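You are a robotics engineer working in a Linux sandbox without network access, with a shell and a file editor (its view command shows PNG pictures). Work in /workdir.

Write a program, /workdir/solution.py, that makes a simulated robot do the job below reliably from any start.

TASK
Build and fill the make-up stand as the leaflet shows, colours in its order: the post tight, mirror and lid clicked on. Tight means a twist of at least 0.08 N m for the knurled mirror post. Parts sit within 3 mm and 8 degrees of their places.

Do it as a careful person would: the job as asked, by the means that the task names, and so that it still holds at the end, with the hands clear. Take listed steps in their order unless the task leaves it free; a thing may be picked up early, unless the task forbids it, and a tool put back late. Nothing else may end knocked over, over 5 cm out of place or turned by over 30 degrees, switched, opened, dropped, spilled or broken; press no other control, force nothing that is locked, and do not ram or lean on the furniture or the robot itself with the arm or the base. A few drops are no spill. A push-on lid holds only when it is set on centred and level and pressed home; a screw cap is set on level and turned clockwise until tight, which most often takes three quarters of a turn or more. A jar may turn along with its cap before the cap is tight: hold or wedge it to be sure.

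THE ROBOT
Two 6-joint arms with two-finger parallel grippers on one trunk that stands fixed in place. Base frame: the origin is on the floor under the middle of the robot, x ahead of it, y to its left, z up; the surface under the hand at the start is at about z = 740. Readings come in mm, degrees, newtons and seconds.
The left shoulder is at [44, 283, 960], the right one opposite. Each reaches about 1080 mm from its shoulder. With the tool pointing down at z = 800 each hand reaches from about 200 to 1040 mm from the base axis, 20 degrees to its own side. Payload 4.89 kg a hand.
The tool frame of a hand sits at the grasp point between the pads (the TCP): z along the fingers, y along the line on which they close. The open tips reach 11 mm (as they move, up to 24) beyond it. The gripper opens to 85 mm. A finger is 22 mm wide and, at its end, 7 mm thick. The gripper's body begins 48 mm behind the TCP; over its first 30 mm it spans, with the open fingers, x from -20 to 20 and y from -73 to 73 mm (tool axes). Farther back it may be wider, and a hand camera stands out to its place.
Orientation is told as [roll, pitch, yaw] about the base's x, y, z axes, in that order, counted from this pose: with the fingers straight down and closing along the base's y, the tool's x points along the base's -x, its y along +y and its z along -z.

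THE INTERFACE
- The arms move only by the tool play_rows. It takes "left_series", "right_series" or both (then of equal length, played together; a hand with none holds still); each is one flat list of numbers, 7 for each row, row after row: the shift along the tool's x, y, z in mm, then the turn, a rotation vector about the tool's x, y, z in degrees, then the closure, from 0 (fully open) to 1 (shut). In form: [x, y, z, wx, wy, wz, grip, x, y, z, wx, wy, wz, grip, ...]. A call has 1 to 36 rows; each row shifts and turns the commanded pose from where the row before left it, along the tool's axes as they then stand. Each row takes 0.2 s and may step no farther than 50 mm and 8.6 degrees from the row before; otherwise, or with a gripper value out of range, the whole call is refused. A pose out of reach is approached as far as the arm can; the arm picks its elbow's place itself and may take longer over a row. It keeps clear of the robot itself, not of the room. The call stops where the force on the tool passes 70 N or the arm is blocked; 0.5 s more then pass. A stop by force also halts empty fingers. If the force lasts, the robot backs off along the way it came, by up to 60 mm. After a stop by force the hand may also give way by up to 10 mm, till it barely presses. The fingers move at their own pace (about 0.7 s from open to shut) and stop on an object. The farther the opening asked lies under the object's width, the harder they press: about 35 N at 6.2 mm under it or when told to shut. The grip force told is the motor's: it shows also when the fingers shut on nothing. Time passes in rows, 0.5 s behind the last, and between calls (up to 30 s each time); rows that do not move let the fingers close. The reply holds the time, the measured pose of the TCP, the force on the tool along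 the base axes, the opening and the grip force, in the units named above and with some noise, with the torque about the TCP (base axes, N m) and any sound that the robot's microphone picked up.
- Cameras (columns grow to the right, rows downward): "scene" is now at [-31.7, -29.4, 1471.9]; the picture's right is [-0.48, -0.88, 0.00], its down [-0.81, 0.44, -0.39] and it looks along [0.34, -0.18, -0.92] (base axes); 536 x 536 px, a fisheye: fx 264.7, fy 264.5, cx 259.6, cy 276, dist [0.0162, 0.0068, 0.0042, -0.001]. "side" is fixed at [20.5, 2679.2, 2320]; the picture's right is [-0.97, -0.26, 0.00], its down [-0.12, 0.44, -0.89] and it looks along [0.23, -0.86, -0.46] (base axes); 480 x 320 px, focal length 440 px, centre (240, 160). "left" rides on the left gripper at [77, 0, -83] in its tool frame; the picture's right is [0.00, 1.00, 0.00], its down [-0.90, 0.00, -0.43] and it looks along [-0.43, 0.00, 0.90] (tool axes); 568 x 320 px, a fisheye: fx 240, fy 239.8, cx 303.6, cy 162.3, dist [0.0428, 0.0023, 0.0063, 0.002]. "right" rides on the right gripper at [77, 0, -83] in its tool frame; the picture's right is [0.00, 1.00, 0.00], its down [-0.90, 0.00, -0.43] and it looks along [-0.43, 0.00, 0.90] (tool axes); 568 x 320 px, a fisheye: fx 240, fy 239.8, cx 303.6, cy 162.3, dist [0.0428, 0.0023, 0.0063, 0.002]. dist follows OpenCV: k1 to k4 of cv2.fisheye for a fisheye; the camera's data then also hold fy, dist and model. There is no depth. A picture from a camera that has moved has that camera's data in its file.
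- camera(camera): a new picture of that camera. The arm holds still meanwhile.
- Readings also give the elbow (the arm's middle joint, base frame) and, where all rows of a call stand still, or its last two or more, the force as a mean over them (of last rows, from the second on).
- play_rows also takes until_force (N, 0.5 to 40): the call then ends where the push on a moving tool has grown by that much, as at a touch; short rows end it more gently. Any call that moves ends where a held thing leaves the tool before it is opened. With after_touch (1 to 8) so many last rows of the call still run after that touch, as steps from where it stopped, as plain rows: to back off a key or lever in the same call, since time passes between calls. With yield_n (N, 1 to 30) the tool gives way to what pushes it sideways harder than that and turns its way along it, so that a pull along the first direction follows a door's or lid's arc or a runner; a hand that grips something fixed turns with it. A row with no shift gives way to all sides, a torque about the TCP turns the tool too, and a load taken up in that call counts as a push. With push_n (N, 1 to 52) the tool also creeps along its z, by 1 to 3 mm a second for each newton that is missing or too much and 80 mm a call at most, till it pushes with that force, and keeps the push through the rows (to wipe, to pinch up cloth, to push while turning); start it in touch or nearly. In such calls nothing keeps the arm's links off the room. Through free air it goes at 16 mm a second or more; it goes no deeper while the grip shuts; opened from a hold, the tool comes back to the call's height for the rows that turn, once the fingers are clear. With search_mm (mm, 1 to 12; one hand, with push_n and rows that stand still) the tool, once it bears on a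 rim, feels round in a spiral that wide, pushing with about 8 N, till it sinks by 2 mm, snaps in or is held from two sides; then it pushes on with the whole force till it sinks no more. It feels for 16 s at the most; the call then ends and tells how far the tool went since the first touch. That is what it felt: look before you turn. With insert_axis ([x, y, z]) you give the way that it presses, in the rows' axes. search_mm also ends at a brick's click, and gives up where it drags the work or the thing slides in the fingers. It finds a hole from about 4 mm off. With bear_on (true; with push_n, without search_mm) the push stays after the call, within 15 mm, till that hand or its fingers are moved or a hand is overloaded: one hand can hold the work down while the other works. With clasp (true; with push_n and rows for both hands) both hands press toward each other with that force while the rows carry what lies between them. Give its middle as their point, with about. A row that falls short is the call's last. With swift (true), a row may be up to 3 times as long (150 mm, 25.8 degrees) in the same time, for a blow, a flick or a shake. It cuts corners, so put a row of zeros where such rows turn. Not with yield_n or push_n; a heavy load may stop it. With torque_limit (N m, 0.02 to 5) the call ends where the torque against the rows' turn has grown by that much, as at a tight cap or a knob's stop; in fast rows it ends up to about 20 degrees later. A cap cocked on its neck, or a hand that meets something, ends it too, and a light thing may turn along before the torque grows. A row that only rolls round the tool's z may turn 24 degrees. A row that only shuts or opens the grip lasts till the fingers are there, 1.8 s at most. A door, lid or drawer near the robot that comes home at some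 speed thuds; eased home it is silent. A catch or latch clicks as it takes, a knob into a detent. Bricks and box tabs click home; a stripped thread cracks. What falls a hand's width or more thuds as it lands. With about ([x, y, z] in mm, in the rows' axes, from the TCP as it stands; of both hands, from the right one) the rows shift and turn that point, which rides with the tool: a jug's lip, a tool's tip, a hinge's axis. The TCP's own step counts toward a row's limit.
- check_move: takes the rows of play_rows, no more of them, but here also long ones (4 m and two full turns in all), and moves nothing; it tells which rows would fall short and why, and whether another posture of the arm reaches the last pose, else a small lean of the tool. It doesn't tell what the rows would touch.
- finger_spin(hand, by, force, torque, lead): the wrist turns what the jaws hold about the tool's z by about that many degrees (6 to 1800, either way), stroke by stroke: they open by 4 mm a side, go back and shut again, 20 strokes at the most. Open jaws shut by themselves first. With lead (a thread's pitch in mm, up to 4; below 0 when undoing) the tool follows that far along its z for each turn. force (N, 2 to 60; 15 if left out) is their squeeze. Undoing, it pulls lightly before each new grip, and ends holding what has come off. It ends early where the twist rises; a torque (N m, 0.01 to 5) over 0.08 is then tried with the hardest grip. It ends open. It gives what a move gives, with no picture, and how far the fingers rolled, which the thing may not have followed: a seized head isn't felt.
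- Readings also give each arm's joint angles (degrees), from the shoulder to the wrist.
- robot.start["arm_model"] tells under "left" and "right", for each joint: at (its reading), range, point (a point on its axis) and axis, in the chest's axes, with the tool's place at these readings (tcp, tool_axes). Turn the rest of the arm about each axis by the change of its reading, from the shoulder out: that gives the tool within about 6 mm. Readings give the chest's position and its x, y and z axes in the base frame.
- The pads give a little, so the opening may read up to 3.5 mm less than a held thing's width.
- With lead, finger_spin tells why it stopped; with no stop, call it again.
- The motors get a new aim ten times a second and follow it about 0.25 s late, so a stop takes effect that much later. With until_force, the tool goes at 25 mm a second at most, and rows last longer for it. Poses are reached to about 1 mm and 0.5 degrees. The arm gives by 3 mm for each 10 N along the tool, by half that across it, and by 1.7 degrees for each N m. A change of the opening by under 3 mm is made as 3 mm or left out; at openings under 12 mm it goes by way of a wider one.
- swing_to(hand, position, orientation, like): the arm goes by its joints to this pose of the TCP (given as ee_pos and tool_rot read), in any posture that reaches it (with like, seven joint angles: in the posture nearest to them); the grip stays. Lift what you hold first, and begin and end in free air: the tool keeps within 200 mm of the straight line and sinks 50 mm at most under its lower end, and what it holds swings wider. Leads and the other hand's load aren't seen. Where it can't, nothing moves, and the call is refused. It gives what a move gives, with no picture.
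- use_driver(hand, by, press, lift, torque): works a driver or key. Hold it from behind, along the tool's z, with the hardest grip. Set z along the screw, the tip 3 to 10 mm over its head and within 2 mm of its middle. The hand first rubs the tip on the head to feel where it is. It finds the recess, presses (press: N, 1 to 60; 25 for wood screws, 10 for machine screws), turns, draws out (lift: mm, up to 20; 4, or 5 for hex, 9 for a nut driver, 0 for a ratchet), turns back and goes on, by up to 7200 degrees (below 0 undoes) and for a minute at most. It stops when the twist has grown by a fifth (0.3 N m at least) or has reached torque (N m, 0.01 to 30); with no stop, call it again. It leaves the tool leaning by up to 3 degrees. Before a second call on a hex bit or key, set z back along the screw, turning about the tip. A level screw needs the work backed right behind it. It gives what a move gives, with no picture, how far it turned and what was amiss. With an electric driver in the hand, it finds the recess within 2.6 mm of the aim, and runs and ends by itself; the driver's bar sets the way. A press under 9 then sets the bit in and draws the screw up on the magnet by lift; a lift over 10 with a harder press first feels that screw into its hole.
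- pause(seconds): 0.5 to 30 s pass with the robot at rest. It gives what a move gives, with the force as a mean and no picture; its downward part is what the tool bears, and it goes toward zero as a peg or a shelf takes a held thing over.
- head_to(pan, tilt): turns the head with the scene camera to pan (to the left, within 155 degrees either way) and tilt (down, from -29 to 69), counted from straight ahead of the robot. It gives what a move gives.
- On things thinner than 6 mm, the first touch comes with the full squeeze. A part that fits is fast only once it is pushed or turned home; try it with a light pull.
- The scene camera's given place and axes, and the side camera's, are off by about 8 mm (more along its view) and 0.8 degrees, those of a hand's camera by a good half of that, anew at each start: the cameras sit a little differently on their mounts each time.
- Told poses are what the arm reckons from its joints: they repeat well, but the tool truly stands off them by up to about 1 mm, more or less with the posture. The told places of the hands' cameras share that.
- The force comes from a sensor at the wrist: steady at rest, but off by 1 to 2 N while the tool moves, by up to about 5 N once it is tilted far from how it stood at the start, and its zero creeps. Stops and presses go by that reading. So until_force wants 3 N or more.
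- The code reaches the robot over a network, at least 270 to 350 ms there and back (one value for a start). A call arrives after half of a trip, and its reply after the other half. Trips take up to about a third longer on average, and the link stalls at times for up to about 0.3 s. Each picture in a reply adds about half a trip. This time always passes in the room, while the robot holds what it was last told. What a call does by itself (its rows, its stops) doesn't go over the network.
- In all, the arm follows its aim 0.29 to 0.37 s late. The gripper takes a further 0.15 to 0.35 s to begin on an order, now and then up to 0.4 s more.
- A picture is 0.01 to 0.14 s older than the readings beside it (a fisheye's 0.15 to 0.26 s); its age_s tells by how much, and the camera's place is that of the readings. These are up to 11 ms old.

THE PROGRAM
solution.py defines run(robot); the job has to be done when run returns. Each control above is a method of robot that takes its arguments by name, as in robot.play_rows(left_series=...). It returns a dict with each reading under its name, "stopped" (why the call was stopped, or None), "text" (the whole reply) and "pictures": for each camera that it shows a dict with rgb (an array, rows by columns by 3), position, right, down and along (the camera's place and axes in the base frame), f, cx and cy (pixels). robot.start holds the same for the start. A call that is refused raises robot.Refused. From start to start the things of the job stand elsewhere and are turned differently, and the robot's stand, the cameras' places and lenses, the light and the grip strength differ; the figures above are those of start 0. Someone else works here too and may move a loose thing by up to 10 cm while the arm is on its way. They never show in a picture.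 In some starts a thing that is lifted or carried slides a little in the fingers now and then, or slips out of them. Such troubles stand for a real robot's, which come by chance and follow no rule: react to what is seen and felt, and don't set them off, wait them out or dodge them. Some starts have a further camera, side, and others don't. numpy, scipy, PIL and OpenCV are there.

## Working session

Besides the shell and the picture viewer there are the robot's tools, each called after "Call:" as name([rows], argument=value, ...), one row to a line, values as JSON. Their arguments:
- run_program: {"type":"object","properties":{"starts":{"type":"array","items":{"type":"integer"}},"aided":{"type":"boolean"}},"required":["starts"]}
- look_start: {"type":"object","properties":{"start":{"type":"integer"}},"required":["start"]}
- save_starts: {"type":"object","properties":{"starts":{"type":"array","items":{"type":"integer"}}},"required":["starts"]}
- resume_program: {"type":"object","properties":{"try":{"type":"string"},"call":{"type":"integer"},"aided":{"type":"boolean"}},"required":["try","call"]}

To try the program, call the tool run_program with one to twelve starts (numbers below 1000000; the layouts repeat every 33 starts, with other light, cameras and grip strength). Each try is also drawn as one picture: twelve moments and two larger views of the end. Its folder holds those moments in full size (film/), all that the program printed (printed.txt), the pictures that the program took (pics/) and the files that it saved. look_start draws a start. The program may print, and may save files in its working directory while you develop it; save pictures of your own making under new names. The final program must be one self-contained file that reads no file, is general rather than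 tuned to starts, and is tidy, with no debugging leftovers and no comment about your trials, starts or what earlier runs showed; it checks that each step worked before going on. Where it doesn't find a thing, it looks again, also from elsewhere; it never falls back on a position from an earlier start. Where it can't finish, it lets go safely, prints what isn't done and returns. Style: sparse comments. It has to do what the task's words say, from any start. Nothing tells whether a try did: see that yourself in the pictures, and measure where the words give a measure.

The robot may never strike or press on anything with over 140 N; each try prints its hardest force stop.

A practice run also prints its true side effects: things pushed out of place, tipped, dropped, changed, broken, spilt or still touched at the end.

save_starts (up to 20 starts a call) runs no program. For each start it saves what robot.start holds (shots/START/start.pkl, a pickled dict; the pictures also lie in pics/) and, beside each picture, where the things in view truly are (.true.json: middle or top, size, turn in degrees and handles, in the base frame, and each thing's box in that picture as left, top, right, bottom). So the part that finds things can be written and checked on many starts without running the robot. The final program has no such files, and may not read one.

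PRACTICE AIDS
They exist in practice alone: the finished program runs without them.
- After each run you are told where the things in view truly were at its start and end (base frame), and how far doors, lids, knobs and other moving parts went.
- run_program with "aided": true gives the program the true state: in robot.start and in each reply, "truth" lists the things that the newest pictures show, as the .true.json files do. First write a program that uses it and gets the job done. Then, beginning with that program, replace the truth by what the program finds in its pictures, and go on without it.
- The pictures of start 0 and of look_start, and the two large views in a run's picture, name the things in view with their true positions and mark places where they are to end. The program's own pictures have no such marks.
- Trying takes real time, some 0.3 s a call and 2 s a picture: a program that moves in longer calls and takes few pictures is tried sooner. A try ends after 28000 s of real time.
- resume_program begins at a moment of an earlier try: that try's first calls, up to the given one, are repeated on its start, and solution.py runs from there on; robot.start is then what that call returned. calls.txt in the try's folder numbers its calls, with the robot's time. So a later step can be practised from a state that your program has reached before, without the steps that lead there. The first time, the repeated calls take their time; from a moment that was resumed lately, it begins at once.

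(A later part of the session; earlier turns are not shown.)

```bash
cd /workdir; cat src/a_geom.py src/b_view.py
```

```text
"""Builds and fills the bamboo make-up stand. Lengths are in mm, angles in degrees, poses are 4x4 matrices."""
import collections
import contextlib
import functools
import itertools

import cv2
import numpy as np
from scipy.ndimage import maximum_filter1d
from scipy.spatial import cKDTree
from scipy.spatial.transform import Rotation

TABLE = 740.0
X, Y, Z = np.eye(3)
DOWN = np.diag([-1.0, 1.0, -1.0])
SIDES = {"left": 1, "right": -1}
RANDOM = np.random.default_rng(0)


np.set_printoptions(precision=2, suppress=True, linewidth=200, legacy="1.25")  #D
def log(*words):  #D
    with open("log.txt", "a") as f: print(*words, file=f)  #D
  #D
  #D
KEPT = []  #D
def keep(view, arm, truth=None):  #D
    import pickle  #D
    KEPT.append(dict(truth=truth, held=arm.held and (arm.held.name, arm.held.taken_from), carriers={a.name: b.name for a, b in arm.world.carrier.items()}, side=arm.side, jpg=cv2.imencode(".jpg", view.raw, [1, 97])[1], told=view.told, mount=view.mount.copy(), tool=view.hand.at, width=arm.width, things={n: t.at for n, t in arm.world.things.items()}, lens=(view.focal, view.middle, view.dist)))  #D
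    with open("looks.pkl", "ab") as f: pickle.dump(KEPT.pop(), f)  #D
    KEPT.append(0); log("  look", len(KEPT) - 1, arm.side, arm.reading["time_s"], view.hand.at[:3, 3])  #D
class Trouble(Exception):
    """A step did not work out; the job looks again and retries, as often as its patience allows."""
    patience = 8


class NoWay(Trouble):
    """A pose can't be reached."""


class Missing(Trouble):
    """A thing is nowhere to be seen."""
    patience = 3


class Moved(Trouble):
    """A thing is not where it was."""


# ---------------------------------------------------------------- geometry

def rot(vector):
    return Rotation.from_rotvec(np.radians(vector)).as_matrix()


def turn_of(matrix):
    return np.degrees(Rotation.from_matrix(matrix).as_rotvec())


def pose(position=(0, 0, 0), axes=np.eye(3)):
    result = np.zeros(np.broadcast_shapes(np.shape(position)[:-1], np.shape(axes)[:-2]) + (4, 4))
    result[..., :3, :3], result[..., :3, 3], result[..., 3, 3] = axes, position, 1
    return result


def apply(frame, points):
    return np.asarray(points, float) @ np.swapaxes(frame[..., :3, :3], -1, -2) + (
        frame[..., None, :3, 3] if frame.ndim > 2 else frame[:3, 3])


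def shifted(frame, by):
    return pose(frame[..., :3, 3] + by, frame[..., :3, :3])


def standing(x, y, yaw=0.0, z=TABLE):
    return pose((x, y, z), rot(yaw * Z))


def yaw_of(frame):
    return np.degrees(np.arctan2(frame[1, 0], frame[0, 0]))


def angle(a, b):
    return np.degrees(np.arccos(np.clip(np.sum(a * b, -1), -1, 1)))


def norm(vectors):
    return np.sqrt(np.einsum("...i,...i", vectors, vectors))


def unit(vectors):
    return vectors / (norm(vectors)[..., None] + 1e-12)


def between(a, b, step, turn_step):
    """Poses that lead evenly from a (left out) to b."""
    shift, turn = b[:3, 3] - a[:3, 3], turn_of(a[:3, :3].T @ b[:3, :3])
    count = int(max(1, np.ceil(norm(shift) / step), np.ceil(norm(turn) / turn_step)))
    share = np.arange(1, count + 1)[:, None] / count
    return pose(a[:3, 3] + share * shift, a[:3, :3] @ rot(share * turn))


def through(start, poses, step, turn_step):
    return np.concatenate([between(a, b, step, turn_step) for a, b in zip([start, *poses], poses)])


inv = np.linalg.inv


# ---------------------------------------------------------------- shapes

# Each colour in shadow, in plain light and at its brightest, relative to the table top.
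PALETTE = {
    "table": ((0.5, 0.5, 0.5), (0.9, 0.9, 0.9), (1.15, 1.15, 1.15)),
    "white": ((0.6, 0.55, 0.51), (1.0, 0.98, 0.95), (1.2, 1.18, 1.18)),
    "black": ((0, 0, 0), (0.14, 0.135, 0.13), (0.3, 0.29, 0.29)),
    "bamboo": ((0.36, 0.24, 0.08), (0.85, 0.635, 0.33), (1.06, 0.88, 0.54)),
    "walnut": ((0.3, 0.18, 0.07), (0.6, 0.39, 0.2), (0.83, 0.6, 0.34)),
    "ebony": ((0.04, 0.01, 0.005), (0.21, 0.1, 0.035), (0.45, 0.28, 0.18)),
    "ebony, lit": ((0.28, 0.15, 0.06), (0.42, 0.24, 0.12), (0.58, 0.39, 0.29)),
    "brass": ((0.28, 0.17, 0.01), (0.58, 0.4, 0.06), (1.0, 0.83, 0.36)),
    "brass, near wood": ((0.25, 0.1, 0.005), (0.5, 0.28, 0.015), (0.8, 0.55, 0.08)),
    "teal": ((0.09, 0.17, 0.14), (0.34, 0.54, 0.48), (0.59, 0.86, 0.81)),
    "red": ((0.28, 0.025, 0.025), (0.63, 0.08, 0.09), (0.95, 0.12, 0.14)),
    "orange": ((0.42, 0.14, 0.03), (0.82, 0.33, 0.06), (1.14, 0.58, 0.1)),
    "pink": ((0.44, 0.19, 0.25), (0.87, 0.46, 0.58), (1.17, 0.75, 0.93)),
    "purple": ((0.12, 0.05, 0.17), (0.31, 0.145, 0.43), (0.52, 0.27, 0.71)),
    "glass": ((0, 0, 0), (0.75, 0.75, 0.75), (1.2, 1.2, 1.2))}
COLOURS, SHADES = [*PALETTE, "cut"], np.array(list(PALETTE.values()))
TINTS = SHADES[:, 1]


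def box(colour, x, y, z, round_axis=None, soft=False):
    """Each span is a pair of limits, or a half width about zero. Soft edges don't show in pictures."""
    spans = np.array([(-s, s) if np.isscalar(s) else s for s in (x, y, z)], float)
    radial = np.zeros(3) if round_axis is None else 1 - np.eye(3)[round_axis]
    return COLOURS.index(colour), spans.mean(1), np.abs(np.diff(spans)[:, 0]) / 2, radial, soft


def rod(colour, radius, z, x=0.0, y=0.0):
    return box(colour, (x - radius, x + radius), (y - radius, y + radius), z, 2)


class Shape:
    """Boxes and cylinders, less those of the colour "cut"."""

    def __init__(self, *solids):
        self.solids = solids
        self.colour, self.mid, self.half, self.radial, self.soft = map(np.array, zip(*solids))
        self.cut = self.colour == COLOURS.index("cut")
        self.round = self.radial.any(1)
        self.radius = (self.half * self.radial).max(1)
        self.low, self.high = (self.mid - self.half)[~self.cut].min(0), (self.mid + self.half)[~self.cut].max(0)
        self.centre, self.size = (self.low + self.high) / 2, norm(self.high - self.low) / 2

    def gaps(self, points):
        local = points[..., None, :] - self.mid
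        over = np.abs(local) - self.half
        ring = (norm(local * self.radial) - self.radius)[..., None]
        over = np.where(self.radial > 0, ring, over)
        outside = np.sqrt((np.maximum(over, 0) ** 2 * (1 - self.radial / 2)).sum(-1))
        return outside + np.minimum(over.max(-1), 0)

    def distance(self, points):
        gaps = self.gaps(points)
        return np.maximum(gaps[..., ~self.cut].min(-1), -gaps[..., self.cut].min(-1, initial=1e9))

    def colour_at(self, points):
        return self.colour[~self.cut][self.gaps(points)[..., ~self.cut].argmin(-1)]

    def cast(self, eye, rays):
        """Depth, surface normal and colour where each ray first meets the shape."""
        origin, slope = eye - self.mid, 1 / np.where(np.abs(rays) < 1e-9, 1e-9, rays).T[:, None]
        middle, spread = -origin.T[..., None] * slope, self.half.T[..., None] * np.abs(slope)
        if self.round.any():
            a, b = self.radial @ rays.T ** 2 + 1e-12, origin * self.radial @ rays.T
            square = b * b - a * ((origin ** 2 * self.radial).sum(1) - self.radius ** 2)[:, None]
            middle = np.where(self.radial.T[..., None], -b / a, middle)
            spread = np.where(self.radial.T[..., None], np.sign(square) * np.sqrt(np.abs(square)) / a, spread)
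        enter, leave = middle - spread, middle + spread
        near, far = enter.max(0), leave.min(0)
        depth = np.where(self.cut[:, None], far, near)
        solid = (near < far) & (depth > 0)
        if self.cut.any():
            within = (near[:, None] < depth + 1e-4) & (far[:, None] > depth + 1e-4)
            solid &= within[~self.cut].any(0) & ~within[self.cut].any(0)
        depth = np.where(solid, depth, np.inf)
        ray, first = np.arange(len(rays)), depth.argmin(0)
        depth, cut = depth[first, ray], self.cut[first]
        face = np.where(cut, leave[:, first, ray].argmin(0), enter[:, first, ray].argmax(0))
        axes = np.where(self.radial[first, face][:, None], self.radial[first], np.eye(3)[face])
        normal = unit((origin[first] + rays * np.minimum(depth, 1e4)[:, None]) * axes)
        return depth, np.where(cut[:, None], -normal, normal), self.colour[np.where(cut, 0, first)]

    def edges(self):
        """Points along the sharp edges, and the edges' directions."""
        points, tangents = [], []
        for mid, half, radial, radius in itertools.compress(zip(self.mid, self.half, self.radial, self.radius), ~self.soft):
            for i in range(3):
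                along, u, v = np.roll(np.eye(3), -i, 0)
                if not radius:
                    line = np.arange(0.8 - half[i], half[i] - 0.5, 1.2)[:, None] * along
                    for a, b in itertools.product((-1, 1), repeat=2):
                        points.append(mid + half * (a * u + b * v) + line)
                        tangents.append(np.tile(along, (len(line), 1)))
                elif not radial[i]:
                    phase = np.linspace(0, 2 * np.pi, int(5 * radius), endpoint=False)[:, None]
                    for a in (-1, 1):
                        points.append(mid + a * half * along + radius * (np.cos(phase) * u + np.sin(phase) * v))
                        tangents.append(np.cos(phase) * v - np.sin(phase) * u)
        points, tangents = np.vstack(points), np.vstack(tangents)
        keep = np.abs(self.distance(points)) < 0.05
        return points[keep], tangents[keep]

    def outline(self, eye):
        """The sharp edges and the cylinders' flanks as seen from a point."""
        points, tangents = [self.edges[0]], [self.edges[1]]
        for i in np.flatnonzero(self.round & ~self.cut):
            along, to_eye, radius = 1 - self.radial[i], (eye - self.mid[i]) * self.radial[i], self.radius[i]
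            cosine = radius / max(norm(to_eye), 1e-6)
            if cosine < 0.8:
                line = np.arange(0.8 - self.half[i] @ along, self.half[i] @ along - 0.5, 1.2)[:, None] * along
                for sine in np.sqrt(1 - cosine ** 2) * np.array([-1, 1]):
                    points.append(self.mid[i] + line + radius * (
                        cosine * unit(to_eye) + sine * np.cross(along, unit(to_eye))))
                    tangents.append(np.tile(along, (len(line), 1)))
        return np.vstack(points), np.vstack(tangents)

    def uncut(self):
        return Shape(*itertools.compress(self.solids, ~self.cut))

    @functools.cache
    def skin(self, step):
        """Points about a step apart on the outer faces, with their normals."""
        points, normals = [], []
        for i in np.flatnonzero(~self.cut):
            half, radial = self.half[i], self.radial[i]
            grid = np.stack(np.meshgrid(*[np.linspace(-1, 1, int(np.ceil(2 * h / step)) + 1) for h in half]), -1)
            grid = grid[np.abs(grid).max(-1) == 1]
            normal = np.trunc(grid)
            if self.round[i]:
                ring = unit(grid * radial) * np.abs(grid * radial).max(1, keepdims=True)
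                grid, normal = grid * (1 - radial) + ring, normal * (1 - radial) + ring * (norm(ring) > 0.999)[:, None]
            points.append(self.mid[i] + grid * half)
            normals.append(unit(normal))
        points, normals = np.vstack(points), np.vstack(normals)
        keep = self.distance(points + 0.3 * normals) > 0.1
        keep &= self.distance(points) < 0.05
        return points[keep], normals[keep]


PLATE, FRAME_DEPTH, FRAME_Y, STUD_Y, RING_Y = 14.0, 16.0, -30.0, 50.0, 40.0
COLUMNS, ROWS = (-54, -18, 18, 54), {"polish": FRAME_Y + 18, "lipstick": FRAME_Y - 18}
PLAN, PLAN_SCALE = Shape(box("bamboo", 63.5, (13, 81), (-0.2, 0))), 127 / 280
LEAFLET, CARTON = Shape(box("glass", (-340, 90), (0, 330), (-20, 0))), Shape(box("glass", (0, 150), 700, (0, 200)))
SHAPES = {
    "base": Shape(
        box("bamboo", 140, 75, (0, 12.3)), box("bamboo", 138, 73, (12, PLATE), soft=True),
        box("bamboo", 77, (FRAME_Y - 41, FRAME_Y + 41), (PLATE, 29.7)), box("cut", 70, (FRAME_Y - 34, FRAME_Y + 34), (PLATE, 70)),
        box("cut", 73, (FRAME_Y - 2.5, FRAME_Y + 2.5), (PLATE, 70)),
        *[box("cut", (x - 2.5, x + 2.5), (FRAME_Y - 37, FRAME_Y + 37), (PLATE, 70)) for x in (-36, 0, 36)],
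        *[rod("bamboo", 28.5, (PLATE, 20.3), x, RING_Y) for x in (-108, 108)],
        *[rod("cut", 24.7, (PLATE, 60), x, RING_Y) for x in (-108, 108)], rod("brass", 4, (PLATE, 24), 0, STUD_Y)),
    "rack": Shape(
        box("walnut", 85, 85, (0, 8)), rod("walnut", 5, (8, 19), 55, -30),
        *[box("walnut", (x - 29, x + 29), (y + s * 2.5, y + s * 5.5), (8, 14))
          for x, y in ((0, 65), (-40, 20), (-40, -25), (-40, -68)) for s in (-1, 1)]),
    "long divider": Shape(box("ebony", 72.5, 2, (0, 30)), *[box("cut", (x - 2.5, x + 2.5), 2.02, (15, 31)) for x in (-36, 0, 36)]),
    "short divider": Shape(box("ebony", 36.5, 2, (0, 30)), box("cut", 2.5, 2.02, (-1, 15))),
    "post": Shape(rod("brass", 16, (0, 12)), rod("brass", 8.3, (12, 61)), rod("brass", 5, (61, 73))),
    "mirror": Shape(rod("brass", 9, (0, 19)), box("brass", 45, 5.7, (17, 107), 1), box("glass", 42, 5.8, (20, 104), 1, True)),
    "cup": Shape(rod("black", 23.9, (0, 85)), rod("cut", 22, (3, 120))),
    "pot": Shape(rod("teal", 24, (0, 55)), rod("cut", 22.3, (3, 90))),
    "lid": Shape(rod("bamboo", 21, (0, 5.5)), rod("bamboo", 24.2, (5.5, 10)), rod("bamboo", 8.7, (10, 24.8)))}
HUES = ("red", "orange", "pink", "purple")
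for hue in HUES:
    SHAPES[hue + " polish"] = Shape(rod(hue, 13.9, (0, 33.3)), rod(hue, 8.2, (33.3, 39)), rod("white", 8, (39, 71.5)),
                                    rod(hue, 5.6, (71.5, 72)))
    SHAPES[hue + " lipstick"] = Shape(rod("brass", 10.3, (0, 24.8)), rod(hue, 10.35, (24.8, 71)))


def tip_reach(width):
    """How far the finger tips stand beyond the TCP."""
    return np.sqrt(57 ** 2 - (width / 2 - 5.9) ** 2) - 32.7


@functools.cache
def hand_shape(width):
    tip, pad = tip_reach(width), width / 2
    solids = [box("black", 20, 36, (-78, -48)), rod("black", 40, (-140, -78)), box("black", (40, 98), 22, (-112, -88))]
    for s in (-1, 1):
        solids += [box("black", 11, (s * pad, s * (pad + 7)), (tip - 42, tip)),
                   box("black", 9, (s * (pad + 7), s * (pad + 12)), (tip - 42, tip - 9)),
                   box("black", 14, (s * (pad + 1), s * (pad + 32)), (tip - 58, tip - 40))]
        for share in (0.25, 0.6):
            inner, outer, z = pad + share * (8 - pad), pad + 38 + share * (32 - pad), tip - 52 - share * (tip + 32)
            solids.append(box("black", 19, (s * inner, s * outer), (z - 10, z + 10)))
    return Shape(*solids)


class Thing:
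    def __init__(self, name, shape, at=None):
        self.name, self.shape, self.at = name, shape, at
        self.last_seen = self.taken_from = None

    @property
    def centre(self):
        return apply(self.at, self.shape.centre)

    def distance(self, points):
        return self.shape.distance(apply(inv(self.at), points))


def cast(things, eye, rays):
    """Depth, normal, colour and thing number of what each ray meets; the table is number -1."""
    depth = np.where(rays[:, 2] < -1e-3, (TABLE - eye[2]) / np.minimum(rays[:, 2], -1e-3), 1e4)
    normal, colour, owner = np.tile(Z, (len(rays), 1)), np.zeros(len(rays), int), np.full(len(rays), -1)
    for i, thing in enumerate(things):
        to_centre, axes = thing.centre - eye, thing.at[:3, :3]
        near = np.flatnonzero(to_centre @ to_centre - np.maximum(rays @ to_centre, 0) ** 2 < thing.shape.size ** 2)
        if len(near):
            hit, facing, tint = thing.shape.cast((eye - thing.at[:3, 3]) @ axes, rays[near] @ axes)
            first = hit < depth[near]
            near = near[first]
            depth[near], normal[near], colour[near], owner[near] = hit[first], facing[first] @ axes.T, tint[first], i
    return depth, normal, colour, owner


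def clearance(points, radii, things, cap=25.0, table_factor=1):
    """For each set of points, its least distance from the table and the things."""
    least = np.minimum(table_factor * ((points[..., 2] - radii).min(-1) - TABLE), cap)
    sets, radii = np.repeat(np.arange(len(points)), len(radii)), np.tile(radii, len(points))
    points = points.reshape(-1, 3)
    for thing in things:
        half = np.abs(thing.at[:3, :3]) @ (thing.shape.high - thing.shape.low) / 2 + cap
        near = np.flatnonzero(np.abs(points[:, 1] - thing.centre[1]) < half[1] + radii)
        near = near[(np.abs(points[near] - thing.centre) < half + radii[near, None]).all(1)]
        for chunk in np.array_split(near, len(near) // 20000 + 1):
            np.minimum.at(least, sets[chunk], thing.distance(points[chunk]) - radii[chunk])
    return least


# ---------------------------------------------------------------- pictures

CONTRAST, RIDGE = np.array([[0.25, 0.25, 0.2], [1.2, -1.2, 0], [0, 1, -1]]).T, 0.1


class View:
    """One picture of a hand camera. The mount is that camera's correction, shared by all its views."""

    def __init__(self, picture, mount, tool, width):
        left, _, right = np.linalg.svd(np.array([picture[k] for k in ("right", "down", "along")], float).T)
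        self.told, self.mount = pose(picture["position"], left @ right), mount
        self.focal = np.array([picture["f"], picture.get("fy", picture["f"])])
        self.middle, self.dist = np.array([picture["cx"], picture["cy"]]), picture["dist"]
        self.hand = Thing("hand", hand_shape(round(width)), tool)
        self.raw = np.asarray(picture["rgb"])
        self.limit = np.array(self.raw.shape[1::-1]) - 1

    @property
    def camera(self):
        return self.told @ self.mount

    @property
    def eye(self):
        return self.camera[:3, 3]

    def bend(self, theta):
        square, k = theta * theta, self.dist
        return 1 + square * (k[0] + square * (k[1] + square * (k[2] + square * k[3])))

    def project(self, points, camera=None):
        camera = self.camera if camera is None else camera
        local = (points - camera[:3, 3]) @ camera[:3, :3]
        across = np.hypot(local[..., 0], local[..., 1]) + 1e-9
        theta = np.minimum(np.arctan2(across, local[..., 2]), 1.6)
        return self.middle + self.focal * local[..., :2] * (theta * self.bend(theta) / across)[..., None]

    def rays(self, pixels):
        flat = (pixels - self.middle) / self.focal
        theta = bent = norm(flat)
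        for _ in range(5):
            theta = bent / self.bend(theta)
        return np.concatenate([unit(flat) * np.sin(theta)[..., None], np.cos(theta)[..., None]], -1) @ self.camera[:3, :3].T

    def inside(self, pixels, margin=3):
        return ((pixels > margin) & (pixels < self.limit - margin)).all(-1) & (
            norm((pixels - self.middle) / self.focal) < 1.15)

    def grid(self, step):
        return np.stack(np.meshgrid(*[np.arange(0.0, n + 1, step) for n in self.limit]), -1)

    def image(self):
        """The picture divided by the table's colour."""
        pixels = self.grid(4).reshape(-1, 2)
        rays = self.rays(pixels)
        spots = self.eye + rays * ((TABLE - self.eye[2]) / np.minimum(rays[:, 2], -1e-3))[:, None]
        values = self.raw[::4, ::4].reshape(-1, 3).astype(np.float32)
        plain = (np.ptp(values, axis=1) < 0.22 * values.max(1)) & (values.min(1) > 60) & self.inside(pixels)
        on_table = plain & (np.abs(spots[:, 0] - 820) < 240) & (np.abs(spots[:, 1]) < 600)
        white = np.median(values[on_table if on_table.sum() > 100 else plain], 0) if plain.any() else 170
        return (self.raw / white).astype(np.float32)

    def likeness(self):
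        """For each colour and pixel, from 0 to 255: how well it suits, shaded or not, next to the best."""
        def traits(rgb):
            return rgb @ np.exp(2j * np.pi / 3 * np.arange(3)) / (rgb.max(-1) + 0.02), rgb.max(-1)
        (chroma, light), misfit = traits(self.image), []
        for chromas, lights in zip(*traits(SHADES)):
            expected, grey = np.interp(light, lights, chromas), abs(chromas[1]) < 0.2
            off = (chroma - expected) * np.conj(expected + 1e-6) / abs(expected + 1e-6)
            depth = off.real / (0.06 + 0.012 / (light + 0.02))
            hue = off.imag / ((0.02 + 0.005 / (light + 0.02)) * (1 + 1.3 * grey))
            shade = (light - lights[1]) / (np.where(light > lights[1], lights[2], lights[0]) - lights[1])
            misfit.append(4 * np.log1p(depth ** 2 / 4) + 6 * np.log1p(hue ** 2 / 6) + 2 * shade ** 2)
        misfit = np.array(misfit, np.float32)
        for name, variant in zip(PALETTE, misfit):
            plain = misfit[COLOURS.index(name.split(",")[0])]
            np.minimum(plain, variant, out=plain)
        misfit[-1] = least = np.minimum(misfit[:-1].min(0), 12)
        return (255 * np.exp((least - misfit) / 5)).astype(np.uint8)

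    def lines(self):
        """For each of eight headings and each pixel, from 0 to 1: how clearly a sharp edge runs through it."""
        image = cv2.GaussianBlur(np.sqrt(self.image + 0.02) @ CONTRAST, (0, 0), 0.8)
        slope, lines = cv2.Sobel(image, -1, 1, 0) + 1j * cv2.Sobel(image, -1, 0, 1), []
        for normal in np.exp(1j * np.pi / 8 * np.arange(8)):
            def moved(values, by):
                return cv2.warpAffine(values, np.array([[1, 0, by.real], [0, 1, by.imag]]), self.raw.shape[1::-1])
            turned = (slope / normal).astype(np.complex64)
            across = norm(sum(moved(turned.real.copy(), 1j * k * normal) for k in (-3, -1.5, 0, 1.5, 3))) / 5
            ridge = across - 0.7 * np.minimum(moved(across, 2.5 * normal), moved(across, -2.5 * normal))
            crest = across >= np.maximum(moved(across, normal), moved(across, -normal))
            lines.append(np.clip((ridge - 1.2 * norm(turned.imag)) / RIDGE, 0, 1) * (crest & ~self.hidden))
        return np.array(lines, np.float32)

    def cells(self, points):
        return np.moveaxis(np.clip(np.rint(self.project(points)), 0, self.limit).astype(int), -1, 0)

    def headings(self, points, tangents):
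        along = self.project(points + tangents) - self.project(points)
        return np.rint(np.arctan2(-along[..., 0], along[..., 1]) * 8 / np.pi).astype(int) % 8

    def hidden(self):
        grid = self.grid(3)
        owner = cast([self.hand], self.eye, self.rays(grid.reshape(-1, 2)))[3].reshape(grid.shape[:2])
        mask = ((owner == 0) | ~self.inside(grid)).astype(np.uint8)
        return cv2.dilate(cv2.resize(mask, self.raw.shape[1::-1]), np.ones((3, 3))) > 0

    def sample(self, pixels):
        grid = pixels.astype(np.float32).reshape(len(pixels), -1, 2)
        values = cv2.remap(self.image, grid, None, cv2.INTER_CUBIC, borderMode=cv2.BORDER_REPLICATE)
        return values.reshape(pixels.shape[:-1] + (3,))


def match_edges(view, thing, scene, reach):
    """Finds the thing's edges in a picture, up to reach pixels from where they are expected.

    Gives the points on the thing, the edges' normals in the picture, by how much they miss, how clearly they show,
    and the clarity at every half pixel across them."""
    eye, scene = view.eye, scene + [view.hand]
    points, tangents = thing.shape.outline(apply(inv(thing.at), eye))
    stride = max(1, int(norm(thing.centre - eye) * len(points) ** 0.5 / 2500))
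    points, tangents = apply(thing.at, points[::stride]), tangents[::stride] @ thing.at[:3, :3].T
    pixels = view.project(points)
    along = view.project(points + tangents) - pixels
    keep = view.inside(pixels) & (norm(along) * norm(points - eye) > 0.3 * view.focal[0])
    keep[keep] = cast(scene, eye, unit(points[keep] - eye))[0] > norm(points[keep] - eye) - 1.5
    points, pixels, along = points[keep], pixels[keep], unit(along[keep])
    across = along[:, ::-1] * [1, -1]
    sides = view.rays(pixels + np.array([-0.8, 0.8, -2.5, 2.5])[:, None, None] * across)
    depth, normal, colour, owner = (a.reshape(4, len(points), *a.shape[1:]) for a in cast(scene, eye, sides.reshape(-1, 3)))
    behind = depth[:2] > depth[1::-1] + 6
    shade = (0.72 + 0.28 * normal[:2, :, 2]) * np.where(behind & (colour[0] == colour[1]), 0.8, 1)
    expected = np.diff(TINTS[colour[:2]] * shade[..., None], axis=0)[0] @ CONTRAST
    nook = (colour[0] == colour[1]) & ~behind.any(0) & (depth[:2].mean(0) < norm(points - eye))
    keep = (norm(expected) > 0.035) & (owner != len(scene) - 1).all(0) & ~nook
    points, pixels, along, across, expected = (a[keep] for a in (points, pixels, along, across, expected))
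    if not len(points):
        return points, across, np.zeros(0), np.zeros(0), np.zeros((0, 4 * reach + 1))
    steps = np.arange(-reach - 1.5, reach + 1.6, 0.5)
    lines = pixels[:, None] + steps[:, None] * across[:, None]
    profile = sum(view.sample(lines + k * along[:, None]) for k in (-1, 0, 1)) @ CONTRAST / 3
    change = profile[:, 4:] - profile[:, :-4]
    slope = (change * unit(expected)[:, None]).sum(-1)
    if thing.name.endswith("divider") and abs(thing.at[2, 1]) > 0.4:  # its face may shine lighter than the shadows round it
        slope, expected = norm(change), np.full(expected.shape, 0.12)
    before, middle, after, steps = slope[:, :-2], slope[:, 1:-1], slope[:, 2:], steps[3:-3]
    clarity = np.clip(middle / (0.02 + 0.35 * norm(expected))[:, None], 0, 1.5) * (middle >= np.maximum(before, after))
    best = np.arange(len(points)), (clarity * np.exp(-(steps / reach) ** 2)).argmax(1)
    offset = steps[best[1]] + 0.25 * (after - before)[best] / np.maximum((2 * middle - before - after)[best], 1e-3)
    return points, across, np.clip(offset, -reach, reach), np.minimum(clarity[best], 1), np.minimum(clarity, 1)


def edge_slopes(view, points, across, frame):
    """How far the edges move in the picture for shifts along, and turns about, the frame's axes."""
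    rate = ((view.project(points[:, None] + 0.1 * np.eye(3)) - view.project(points)[:, None]) * across[:, None]).sum(-1) / 0.1
    return np.hstack([rate @ frame[:3, :3], np.radians(np.cross(points - frame[:3, 3], rate)) @ frame[:3, :3]])


def twist(frame, change):
    """The motion that shifts and turns by the six numbers of change along the frame's axes."""
    return frame @ pose(change[:3], rot(change[3:])) @ inv(frame)


FLAT = (30, 30, 0.001, 0.001, 0.001, 20)
FREE = (10, 10, 10, 15, 15, 15)
SETTLED = (2, 2, 1.5, 2, 2, 2)
IN_HAND = (0.4, 1.5, 0.5, 0.3, 0.3, 0.5)


def fit(views, scene, groups, reaches=(5, 3, 2), mounts=()):
    """Moves each group (things, frame, slack along the frame's six axes), and the mounts, onto the pictures' edges."""
    slack = np.concatenate([group[2] for group in groups] + [(8, 8, 12, 1, 1, 1)] * len(mounts))
    total = np.zeros(len(slack))
    for reach in reaches:
        slopes, misses, weights = [], [], []
        for view, (i, (things, frame, _)) in itertools.product(views, enumerate(groups)):
            for thing in things:
                points, across, miss, clarity, _ = match_edges(view, thing, scene, reach)
                slope = np.zeros((len(points), len(slack)))
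                for j, axes, sign in [(i, frame, 1)] + [
                        (len(groups) + k, view.camera, -1) for k, mount in enumerate(mounts) if mount is view.mount]:
                    slope[:, 6 * j:6 * j + 6] = sign * edge_slopes(view, points, across, axes)
                slopes.append(slope)
                misses.append(miss)
                weights.append(clarity ** 2)
        slope, miss, weight = np.vstack(slopes), np.concatenate(misses), np.concatenate(weights)
        change = np.zeros(len(slack))
        for scale in reach * np.array([1, 0.6, 0.4, 0.3, 0.25, 0.25]):
            heavy = slope.T * (0.3 * weight / (1 + ((miss - slope @ change) / scale) ** 2) ** 2)
            change = np.linalg.solve(heavy @ slope + np.diag(slack ** -2.0), heavy @ miss - total / slack ** 2)
        total += change
        for (things, frame, _), part in zip(groups, change.reshape(-1, 6)):
            for thing in things:
                thing.at = twist(frame, part) @ thing.at
        for mount, part in zip(mounts, change.reshape(-1, 6)[len(groups):]):
            mount[:] = mount @ twist(np.eye(4), part)


def best_nudge(view, scene, things):
    """Of all small moves over the table, the one that lays most of the things' edges on edges of the picture."""
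    frame, span = pose(things[0].centre), np.arange(-14, 15)
    changes = np.stack(np.meshgrid(span, span, 0, 0, 0, 0.4 * span * (not is_round(things[0]))), -1).reshape(-1, 6)
    changes, votes = np.unique(changes, axis=0), 0
    for thing in things:
        points, across, _, _, clarity = (a[::2] for a in match_edges(view, thing, scene, 36))
        index = np.rint(2 * edge_slopes(view, points, across, frame) @ changes.T).clip(-72, 72).astype(np.int16) + 72
        votes = votes + np.take_along_axis(maximum_filter1d(clarity, 5), index, 1).sum(0)
    return twist(frame, changes[np.argmax(votes)])


def support(views, scene, things):
    """The share of the things' edges that the pictures show where they are expected."""
    seen = []
    for view, thing in itertools.product(views, things):
        _, _, miss, clarity, _ = match_edges(view, thing, scene, 2)
        seen.append(clarity * np.exp(-(miss / 1.3) ** 2))
    seen = np.concatenate(seen)
    return seen.sum() / (len(seen) + 5)
```

```bash
cd /workdir; cat src/c_find.py
```

```text
# ---------------------------------------------------------------- finding things

# The tilts in which each kind of thing comes to rest; the first is that in which it is laid out.
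RESTS = {"base": (0,), "rack": (0,), "divider": (0, 90, -90, 180), "post": (98, 0), "mirror": (0, 87, -87),
         "cup": (0, 90, 180), "pot": (0, 90, 180), "lid": (0, 180, 135), "polish": (0, 90), "lipstick": (0, 90, 180)}


def kind(thing):
    return thing.name.split()[-1]


def is_round(thing):
    return kind(thing) not in ("base", "rack", "divider", "mirror")


def unrolled(thing, at):
    """The same pose of a round thing, with its x axis level."""
    return at @ pose(axes=rot((np.degrees(np.arctan2(at[2, 1], at[2, 0])) - 90) * Z)) if is_round(thing) else at


def nearest_rest(thing, at):
    """The tilt of rest that is nearest to a pose, and the pose turned to it about the thing's middle."""
    at = unrolled(thing, at)
    tilt = min(RESTS[kind(thing)], key=lambda tilt: angle(rot(tilt * X)[2], at[2, :3]))
    up = at[:3, :3] @ rot(tilt * X)[2]
    axes = rot(unit(np.cross(up, Z)) * angle(up, Z)) @ at[:3, :3]
    return tilt, pose(apply(at, thing.shape.centre) - axes @ thing.shape.centre, axes)


def mismatch(thing, a, b):
    """How far apart two poses of a thing are, and by what angle."""
    turn = angle(a[:3, 2], b[:3, 2])
    if not is_round(thing):
        turn = max(turn, 90 - abs(90 - angle(a[:3, 0], b[:3, 0])))
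    return norm(apply(a, thing.shape.centre) - apply(b, thing.shape.centre)), turn


class Floor:
    """Heights of the table and of what stands on it."""
    CORNER, CELL = np.array([400, -800]), 2

    def __init__(self, things):
        self.heights = np.full((450, 800), TABLE)
        for thing in things:
            points = apply(thing.at, thing.shape.skin(1.5)[0])
            points = points[points[:, 2] < TABLE + 102]
            np.maximum.at(self.heights, self.cells(points), points[:, 2])
        self.heights = cv2.erode(self.heights, np.ones((2, 2)))

    def cells(self, points):
        index = np.clip((points[..., :2] - self.CORNER) // self.CELL, 0, np.array(self.heights.shape) - 1).astype(int)
        return index[..., 0], index[..., 1]

    def settle(self, points, poses, sink=0):
        points = apply(poses, points)
        lift = np.maximum((self.heights[self.cells(points)] - points[..., 2]).max(-1) - sink, TABLE - points[..., 2].min(-1))
        return shifted(poses, lift[..., None] * Z)


class Table:
    """The part of the table top on which things can stand."""
    DEPTH = 543

    def __init__(self, views):
        xs, ys = np.arange(400, 950, 5.0), np.arange(-900, 900, 5.0)
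        cells = np.stack(np.meshgrid(xs, ys, TABLE, indexing="ij"), -1)[:, :, 0]
        votes, count = np.zeros(cells.shape[:2]), np.full(cells.shape[:2], 0.01)
        for view in views:
            (u, v), rgb = view.cells(cells), view.sample(view.project(cells))
            votes += (np.ptp(rgb, axis=-1) < 0.07) * np.minimum(rgb.min(-1), 1) ** 2 * ~view.hidden[v, u]
            count += ~view.hidden[v, u]

        def rise(profile):
            return np.convolve(np.pad(profile, 8, "edge"), np.repeat([1, -1], 8), "valid")[:-1]
        plain = votes / count
        self.front = xs[rise(plain[:, np.abs(ys) < 450].mean(1))[:60].argmax()]
        across = rise(plain[xs > self.front + 20].mean(0))
        self.right, self.left = ys[(across * (ys < -400)).argmax()], ys[(across * (ys > 400)).argmin()]

    def margin(self, points):
        x, y = points[..., 0], points[..., 1]
        return np.min([x - self.front, self.front + self.DEPTH - x, y - self.right, self.left - y], 0)


DIRECTIONS = unit(RANDOM.normal(size=(300, 3)))


@functools.cache
def probes(shape):
    """Points on a shape and points just clear of it, and for each viewing direction how much each one tells."""
    points, normals = shape.uncut.skin(1.5)
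    inner, outer = RANDOM.choice(len(points), (2, 160))
    halo, shares, rims = points[outer] + (3 + shape.size / 15) * normals[outer], [], []
    for direction in DIRECTIONS:
        eye = shape.centre + 300 * direction
        depths = [shape.uncut.cast(eye, unit(spots - eye))[0] for spots in (points[inner], halo, (halo + points[outer]) / 2)]
        shares.append(np.maximum(normals[inner] @ direction, 0) * (depths[0] > norm(points[inner] - eye) - 1))
        rim = np.isinf(depths[1:]).all(0)
        rims.append(rim * shares[-1].sum() / (rim.sum() + 5))
    return points[inner], halo, np.array(shares), np.array(rims)


@functools.cache
def contours(shape):
    """For each viewing direction, points on the shape's contour and the contour's directions."""
    contours = []
    for direction in DIRECTIONS:
        eye = shape.centre + 300 * direction
        points, tangents = shape.uncut.outline(eye)
        across = np.cross(tangents, unit(points - eye))
        a, b = (np.isinf(shape.uncut.cast(eye, unit(points + s * unit(across) - eye))[0]) for s in (-0.7, 0.7))
        weights = np.cumsum((a != b) * norm(across))
        chosen = np.searchsorted(weights, weights[-1] * ((0.5 + np.arange(48) * 0.618) % 1))
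        contours.append((points[chosen], tangents[chosen]))
    return np.array(contours)


class Evidence:
    """Judges poses of a shape by where the pictures show colours and edges that the known things don't account for."""

    def __init__(self, shape, views, others):
        self.shape, self.views, self.others = shape, views, others
        self.points, self.halo, self.shares, self.rims = probes(shape)
        self.colours, self.layer = np.unique(shape.colour_at(self.points), return_inverse=True)
        self.strong = TINTS[self.colours].min(1) < 0.7
        self.votes, self.depths = zip(*map(self.weigh, views))

    def weigh(self, view):
        """Per colour, how each pixel speaks for it, from -1 to 1; and how far off the known things are."""
        grid = view.grid(3)
        depth, _, colour, _ = cast(self.others, view.eye, view.rays(grid.reshape(-1, 2)))
        depth, colour = (cv2.resize(a.reshape(grid.shape[:2]).astype(np.float32), None, fx=3, fy=3, interpolation=0)[
            :view.limit[1] + 1, :view.limit[0] + 1] for a in (depth, colour))
        known = np.max([cv2.dilate((colour == c).astype(np.uint8), np.ones((5, 5))) * view.likeness[int(c)]
                        for c in np.unique(colour)], 0)
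        votes = np.clip((view.likeness[self.colours] - np.maximum(known, 135).astype(np.float32)) / 120, -1, 1) * ~view.hidden
        return np.concatenate([votes, -np.maximum(votes[self.strong].max(0), 0)[None]]), cv2.dilate(depth, np.ones((3, 3)))

    def lines(self):
        """Per picture and heading, how near each pixel is to an edge that belongs to no known thing."""
        maps = []
        for view, depth in zip(self.views, self.depths):
            known = np.zeros_like(view.lines)
            for other in self.others:
                points, tangents = other.shape.outline(apply(inv(other.at), view.eye))
                points, headings = apply(other.at, points), view.headings(apply(other.at, points), tangents @ other.at[:3, :3].T)
                u, v = view.cells(points)
                seen = depth[v, u] > norm(points - view.eye) - 3
                known[(headings[seen] + [[-1], [0], [1]]) % 8, v[seen], u[seen]] = 1
            fresh = [np.minimum(lines, 1 - 0.7 * cv2.dilate(old, np.ones((3, 3)))) for lines, old in zip(view.lines, known)]
            maps.append(np.array([np.max([share * cv2.dilate(lines, cv2.getStructuringElement(cv2.MORPH_ELLIPSE, (n, n)))
                                          for n, share in ((1, 1), (3, 0.9), (5, 0.65), (9, 0.35))], 0) for lines in fresh]))
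        return maps

    def centres(self, poses):
        return apply(poses, self.shape.centre[None])[:, 0]

    def sides(self, view, poses):
        return (((view.eye - self.centres(poses))[:, None] @ poses[:, :3, :3])[:, 0] @ DIRECTIONS.T).argmax(1)

    def score(self, poses, n=160):
        total, weight = np.zeros(len(poses)), np.full(len(poses), n / 40)
        inner, outer = apply(poses, self.points[:n]), apply(poses, self.halo[:n])
        for view, votes, depth in zip(self.views, self.votes, self.depths):
            side = self.sides(view, poses)
            for places, layer, share in ((inner, self.layer, self.shares[side, :n]), (outer, [-1] * n, self.rims[side, :n])):
                i, j = np.nonzero(share)
                u, v = view.cells(places[i, j])
                clear = (depth[v, u] > norm(places[i, j] - view.eye) - 5) | (places is outer)
                total += np.bincount(i, votes[np.take(layer, j), v, u] * share[i, j] * clear, len(poses))
                weight += np.bincount(i, share[i, j] * (1 - 0.85 * view.hidden[v, u]), len(poses)) * (places is inner)
        return total / weight

    def contour_score(self, poses, n=48):
        total, weight = 0, n / 8
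        for view, lines, depth in zip(self.views, self.lines, self.depths):
            points, tangents = np.moveaxis(contours(self.shape)[self.sides(view, poses), :, :n], 1, 0)
            points, headings = apply(poses, points), view.headings(apply(poses, points), tangents @ np.swapaxes(poses[:, :3, :3], 1, 2))
            u, v = view.cells(points)
            clear = (depth[v, u] > norm(points - view.eye) - 5) & ~view.hidden[v, u]
            total, weight = total + ((lines[headings, v, u] - 0.25) * clear).sum(1), weight + (0.3 + 0.7 * clear).sum(1)
        return total / weight

    def distinct(self, poses, scores, count):
        found = []
        for i in np.argsort(-scores)[:300]:
            spread = apply(poses[i], self.points)
            if len(found) < count and all(self.shape.uncut.distance(apply(inv(at), spread)).max() > 4 for _, at in found):
                found.append((scores[i], poses[i]))
        return found


def search(evidence, floor, tilts, doubt, tumbled):
    """Likely poses of a thing that rests on the floor; one that has tumbled may also lean, or sink into a gap."""
    shape, seeds = evidence.shape, []
    feet = shape.uncut.skin(shape.size / 7)[0]

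    def score(poses, n=160):
        return evidence.score(poses, n) + 1.5 * evidence.contour_score(poses, 3 * n // 10) - doubt(evidence.centres(poses), 10)

    def leaders(poses, scores, number):
        order = np.argsort(-scores)[:4 * number]
        centres = evidence.centres(poses[order])
        rivals = np.tril(norm(centres[:, None] - centres) < shape.size, -1).sum(1)
        return order[np.argsort(0.35 * rivals / number - scores[order])[:number]]

    def sometimes(*size):
        return tumbled * RANDOM.integers(0, 2, size)

    for view, votes in zip(evidence.views, evidence.votes):
        c, v, u = np.nonzero([cv2.blur(vote, (3, 3)) > 0.25 for vote in votes[:-1]])
        rays = view.rays(np.c_[u, v])
        spots = view.eye + rays * ((TABLE + 20 - view.eye[2]) / np.minimum(rays[:, 2], -1e-3))[:, None]
        keep = (doubt(spots, 40) < 1) & evidence.strong[c]
        if not keep.any():
            continue
        _, cell, crowd = np.unique(spots[keep, :2] // (2 * shape.size), axis=0, return_inverse=True, return_counts=True)
        chance = np.minimum(crowd, 100)[cell] / crowd[cell] * np.exp(-25 * doubt(spots[keep], 40))
        count = (15000 if tumbled else 2400) // len(evidence.views)
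        pick = RANDOM.choice(np.flatnonzero(keep), count, p=chance / chance.sum())
        anchors = evidence.points[(RANDOM.random((count, len(evidence.layer))) * (evidence.layer == c[pick, None])).argmax(1)]
        axes = rot(RANDOM.uniform(0, 360, (count, 1)) * Z) @ rot(RANDOM.choice(tilts, (count, 1)) * X)
        axes = axes @ rot(RANDOM.normal(0, 1, (count, 3)) * RANDOM.choice((0, 15, 50), (count, 3)) * sometimes(count, 1))
        poses, offsets = pose((0, 0, 0), axes), (axes @ anchors[..., None])[..., 0]
        sink = RANDOM.uniform(0, 17, count) * RANDOM.choice((1, 30), count) * sometimes(count)
        for _ in range(2 + tumbled):
            height = floor.settle(feet, poses, sink)[:, 2, 3] + offsets[:, 2]
            poses = pose(view.eye + rays[pick] * ((height - view.eye[2]) / rays[pick, 2])[:, None] - offsets, axes)
        seeds.append(floor.settle(feet, poses, sink))
    if not seeds:
        return []
    poses = np.concatenate(seeds)
    poses = poses[leaders(poses, score(poses, 40), min(len(poses) // 12, 750))]
    scores = score(poses)
    for size, keep in zip(np.geomspace(1, 0.15, 14), np.geomspace(40, 6, 14).astype(int) * (1 + 5 * tumbled)):
        best = leaders(poses, scores, keep)
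        poses, scores = poses[best], scores[best]
        tries, count = np.repeat(poses, 6, 0), 6 * len(poses)
        axes = rot(RANDOM.normal(0, 18 * size, (count, 3)) * (0.6 * sometimes(count, 1) * (X + Y) + Z)) @ tries[:, :3, :3]
        moves = RANDOM.normal(0, size * (4 + shape.size / 12), (count, 3))
        tries = pose(evidence.centres(tries) + moves - axes @ shape.centre, axes)
        tries = floor.settle(feet, tries, (floor.settle(feet, tries) - tries)[:, 2, 3].clip(0) * sometimes(count))
        gains = score(tries).reshape(-1, 6)
        better = gains.max(1) > scores
        poses[better] = tries.reshape(-1, 6, 4, 4)[np.arange(len(poses)), gains.argmax(1)][better]
        scores = np.maximum(scores, gains.max(1))
    return evidence.distinct(poses, scores, 4 + 4 * tumbled)


RACK_PLACES = {"long divider": standing(0, 65, 0, 8), "first short divider": standing(-40, 20, 0, 8),
               "second short divider": standing(-40, -25, 0, 8), "third short divider": standing(-40, -68, 0, 8),
               "mirror": standing(55, -30, 90, 8)}


class World:
    """What is known of the things. A thing that sits in the rack or the base moves with it."""

    def __init__(self):
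        self.table, self.fixtures = None, []
        names = [name for name in SHAPES if name != "short divider"] + [n for n in RACK_PLACES if "short" in n]
        self.things = {name: Thing(name, SHAPES["short divider" if "short" in name else name]) for name in names}
        self.base, self.rack = self.things["base"], self.things["rack"]
        self.carrier = {self.things[name]: self.rack for name in RACK_PLACES}

    def scene(self, *without):
        return [thing for thing in self.things.values() if thing.at is not None and thing not in without]

    def group(self, thing):
        return [thing] + [rider for rider, carrier in self.carrier.items() if carrier is thing]

    def put(self, thing, at):
        for rider in self.group(thing)[1:]:
            rider.at = at @ (RACK_PLACES[rider.name] if rider.at is None else inv(thing.at) @ rider.at)
        thing.at = at

    @contextlib.contextmanager
    def without(self, things):
        """Thinks some things away for a while."""
        poses = [thing.at for thing in things]
        for thing in things:
            thing.at = None
        yield
        for thing, at in zip(things, poses):
            thing.at = at

    def lose(self, thing):
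        thing.last_seen, thing.at = thing.centre, None
        self.carrier.pop(thing, None)

    def attach(self, thing):
        """Lets a thing that stands in its place in the rack move with it again."""
        if thing.name in RACK_PLACES and np.all(np.less(mismatch(thing, thing.at, self.rack.at @ RACK_PLACES[thing.name]), (3, 5))):
            self.carrier[thing] = self.rack

    def freedom(self, thing, slack=FLAT):
        return self.group(thing), pose(thing.centre), slack

    def refine(self, thing, views, slack=FLAT, reaches=(6, 4, 2, 2)):
        fit(views, self.scene(), [self.freedom(thing, slack)], reaches)
        return support(views, self.scene(), self.group(thing))

    def evidence(self, thing, views):
        return Evidence(thing.shape, views, self.scene(*self.group(thing)) + self.fixtures)

    def colour_score(self, thing, views):
        return self.evidence(thing, views).score(thing.at[None])[0]

    def check_ends(self, thing, views):
        """Turns the idea of a thing upside down where its notches or its mouth show at the other end, and tells if so."""
        other, wrong = Thing(thing.name, thing.shape, thing.at @ pose(2 * thing.shape.centre, rot(180 * X))), False
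        if kind(thing) == "divider":
            fits = [support(views, self.scene(thing) + [idea], [idea]) for idea in (thing, other)]
            log("  notch", np.round(fits, 2))  #D
            wrong = fits[1] > fits[0] + 0.025
        elif kind(thing) in ("cup", "pot"):
            wrong = self.mouth_misfit(thing, views) > 0.05
        thing.at = other.at if wrong else thing.at
        return wrong

    def mouth_misfit(self, thing, views):
        """Above zero where the mouth of a vessel looks light and even, or its bottom dark and shaded."""
        points, normals = thing.shape.uncut.skin(4)
        ends, verdict = np.rint(normals[:, 2]) * (norm(points[:, :2]) < 18), 0
        for view in views:
            places, rays = apply(thing.at, points), unit(apply(thing.at, points) - view.eye)
            facing = -(rays * (normals @ thing.at[:3, :3].T)).sum(1)
            seen = (facing > 0.3) & view.inside(view.project(places))
            seen &= cast(self.scene(thing) + [view.hand], view.eye, rays)[0] > norm(places - view.eye)
            light = view.sample(view.project(places)).max(1) + 0.02
            end, wall = seen & (ends != 0), seen & (normals[:, 2] == 0)
            if end.sum() > 25 and wall.sum() > 10:
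                dark, bright = np.percentile(light[end], (17, 85))
                ratio = dark / bright * dark / np.median(light[wall])
                verdict += (facing * ends)[end].mean() * np.clip(np.log(ratio / 0.28), -1, 1)
                log("  mouth", ends[end].mean(), round(facing[end].mean(), 2), round(ratio, 2))  #D
        return verdict

    def locate(self, thing, views, near=None, tumbled=False, guesses=(), ruled_out=()):
        """Searches the pictures for a thing and gives how well its best pose suits them, from 0 to about 1."""
        def doubt(places, slack):
            away = 0 if near is None else norm(places[..., :2] - near[0][:2]) - slack
            barred = (self.table.margin(places) < -slack) | (away > (near[1] if near else 1))
            return 0.0003 * away + barred + sum(norm(places[..., :2] - spot[:2]) < 60 for spot in ruled_out)

        def rate(at, slack, bonus=0.0):
            self.put(thing, at)
            if tumbled and is_round(thing):
                self.check_ends(thing, views)
            edges = self.refine(thing, views, slack, (12, 8, 5, 3, 2) if thing in (self.base, self.rack) else (5, 3, 2, 2))
            colours, contour = evidence.score(thing.at[None])[0], evidence.contour_score(thing.at[None])[0]
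            afloat = np.clip(abs(clearance(apply(thing.at, skin)[None], 0 * skin[:, 0], others)[0]) - 1, 0, 8)
            bonus -= tumbled * 0.03 * afloat + min(doubt(thing.centre, 20), 0.1)
            log("   rate", round(edges, 2), round(colours, 2), round(contour, 2), round(bonus, 2), thing.centre.round(), round(angle(thing.at[:3, 2], Z)))  #D
            rated.append((0.6 * edges * np.clip(0.6 + 2 * colours, 0, 1) + 0.3 * colours + 0.7 * contour + bonus, thing.at))

        before, rated, tilts = thing.at, [], RESTS[kind(thing)]
        if not tumbled:
            tilts = tilts[:1] if before is None else [nearest_rest(thing, before)[0]]
        others, skin = self.scene(*self.group(thing)), thing.shape.skin(2)[0]
        evidence, floor = self.evidence(thing, views), Floor(others if tumbled else [])
        found = search(evidence, floor, tilts, doubt, tumbled)
        found = [at for score, at in found if score > 0.6 * found[0][0] > 0]
        if thing in (self.base, self.rack):
            found = [at @ pose(axes=rot(turn * Z)) for i, at in enumerate(found)
                     if all(norm(at[:3, 3] - other[:3, 3]) > 60 for other in found[:i])
                     for turn in range(0, 360, 90 if thing is self.rack else 180)]
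        for at in found:
            rate(at, FREE if tumbled else FLAT)
            if tumbled:
                level = floor.settle(skin, nearest_rest(thing, thing.at)[1][None])[0]
                if np.all(np.less(mismatch(thing, level, thing.at), (10, 15))):
                    rate(level, FLAT, 0.08)
        for at in guesses:
            rate(at, SETTLED, 0.08)
        rating, at = max(rated, key=lambda pair: pair[0], default=(0, before))
        if at is not None:
            self.put(thing, unrolled(thing, at))
            if tumbled:
                self.check_ends(thing, views)
        log("locate", thing.name, round(rating, 2), None if at is None else (thing.centre.round(), round(angle(thing.at[:3, 2], Z))))  #D
        return rating

    def locate_in_hand(self, thing, view):
        """Finds how a held thing has slid and swung between the pads."""
        tool, before, rated = view.hand.at, thing.at, []
        pads = tool @ pose(12 * Z)
        if kind(thing) == "divider":
            return fit([view], self.scene(), [([thing], pads, (0.1, 1.5, 0.1, 0.1, 0.1, 0.3))], (3, 2))
        sinking = [unit(down * (1, 0, 1)) for down in (-pads[2, :3], -(thing.taken_from @ inv(before) @ pads)[2, :3])]
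        slide, way, swing = (a.ravel() for a in np.meshgrid(np.arange(-9, 31, 1.5), (0, 1), np.arange(-75, 76, 3)))
        poses = pads @ pose(slide[:, None] * np.array(sinking)[way], rot(swing[:, None] * Y)) @ inv(pads) @ before
        evidence, doubt = self.evidence(thing, [view]), 0.002 * (np.abs(slide) + np.abs(swing)) + 0.04 * (swing != 0) + 0.06 * (slide < 0)
        scores = evidence.score(poses) - doubt
        chosen = [*np.flatnonzero((swing == 0) & (way == 0) & (slide % 3 == 0)), *np.argsort(-scores)[:30:3]]
        for i in chosen:
            thing.at = poses[i]
            fit([view], self.scene(), [([thing], pads, IN_HAND)], (3, 2))
            edges = support([view], self.scene(), [thing])
            rated.append((edges + 0.2 * scores[i] - doubt[i] + 0.05 * (slide[i] == swing[i] == 0), thing.at, i))
        _, thing.at, i = max(rated, key=lambda entry: entry[0])
        log("  in hand", round(_, 2), "slide", slide[i], "swing", swing[i], "unslid", round(rated[3][0], 2), round(scores[i], 2), (inv(pads) @ thing.at @ inv(before) @ pads)[:3, 3], turn_of((inv(pads) @ thing.at @ inv(before) @ pads)[:3, :3]))  #D

    def calibrate(self, views, reaches):
        mounts = list({id(view.mount): view.mount for view in views}.values())
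        fit(views, self.scene(), [self.freedom(t) for t in self.scene(*self.carrier)], reaches, mounts)

    def read_leaflet(self, views):
        """Reads the colour order of both rows off the leaflet's plan, and notes where the leaflet stands."""
        places = np.stack(np.meshgrid(np.arange(930, 1200, 6), np.arange(-500, 400, 6), TABLE), -1).reshape(-1, 3)
        poses = pose(places, rot(-90 * Z) @ rot(60 * X))
        marks = [(x, y, 0) for x in (-56, -30, 0, 30, 56) for y in (20, 47, 74)]
        marks += [(x, y, 0) for x in (-70, 70) for y in (25, 47, 70)] + [(x, y, 0) for x in (-40, 0, 40) for y in (6, 88)]
        marks, brown, count = apply(poses, marks), 0, 0.5
        for view in views:
            u, v = view.cells(marks)
            count = count + ~view.hidden[v, u]
            brown = brown + np.clip(view.image[..., 0] - view.image[..., 2], 0, 0.3)[v, u] * ~view.hidden[v, u]
        contrast = (brown / count) @ np.repeat([1 / 15, -1 / 12], [15, 12])
        plan, orders = Thing("plan", PLAN, poses[contrast.argmax()]), {}
        fit(views, self.scene() + [plan], [([plan], pose(plan.centre), (20, 20, 2, 0.1, 1, 5))], (6, 4, 2, 2))
        log("leaflet", contrast.max(), plan.at[:3, 3].round(), round(yaw_of(plan.at)), support(views, self.scene() + [plan], [plan]))  #D
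        for row, y in ROWS.items():
            spots = apply(plan.at, [(PLAN_SCALE * x, 47 + PLAN_SCALE * y, 0) for x in COLUMNS])
            seen = np.log([view.sample(view.project(spots)).clip(0) + 0.1 for view in views])
            misfit = {order: (seen - np.log(np.array([PALETTE[hue][1] for hue in order]) + 0.1)).std(1).mean(1).min()
                      for order in itertools.permutations(HUES)}
            orders[row] = min(misfit, key=misfit.get)
            log("leaflet", row, orders[row], np.sort(list(misfit.values()))[:2].round(2))  #D
            if misfit[orders[row]] > 0.25:
                raise Trouble("the leaflet can't be read")
        self.fixtures = [Thing("leaflet", LEAFLET, plan.at), Thing("carton", CARTON, standing(self.table.front + Table.DEPTH + 5, 0))]
        return orders
```

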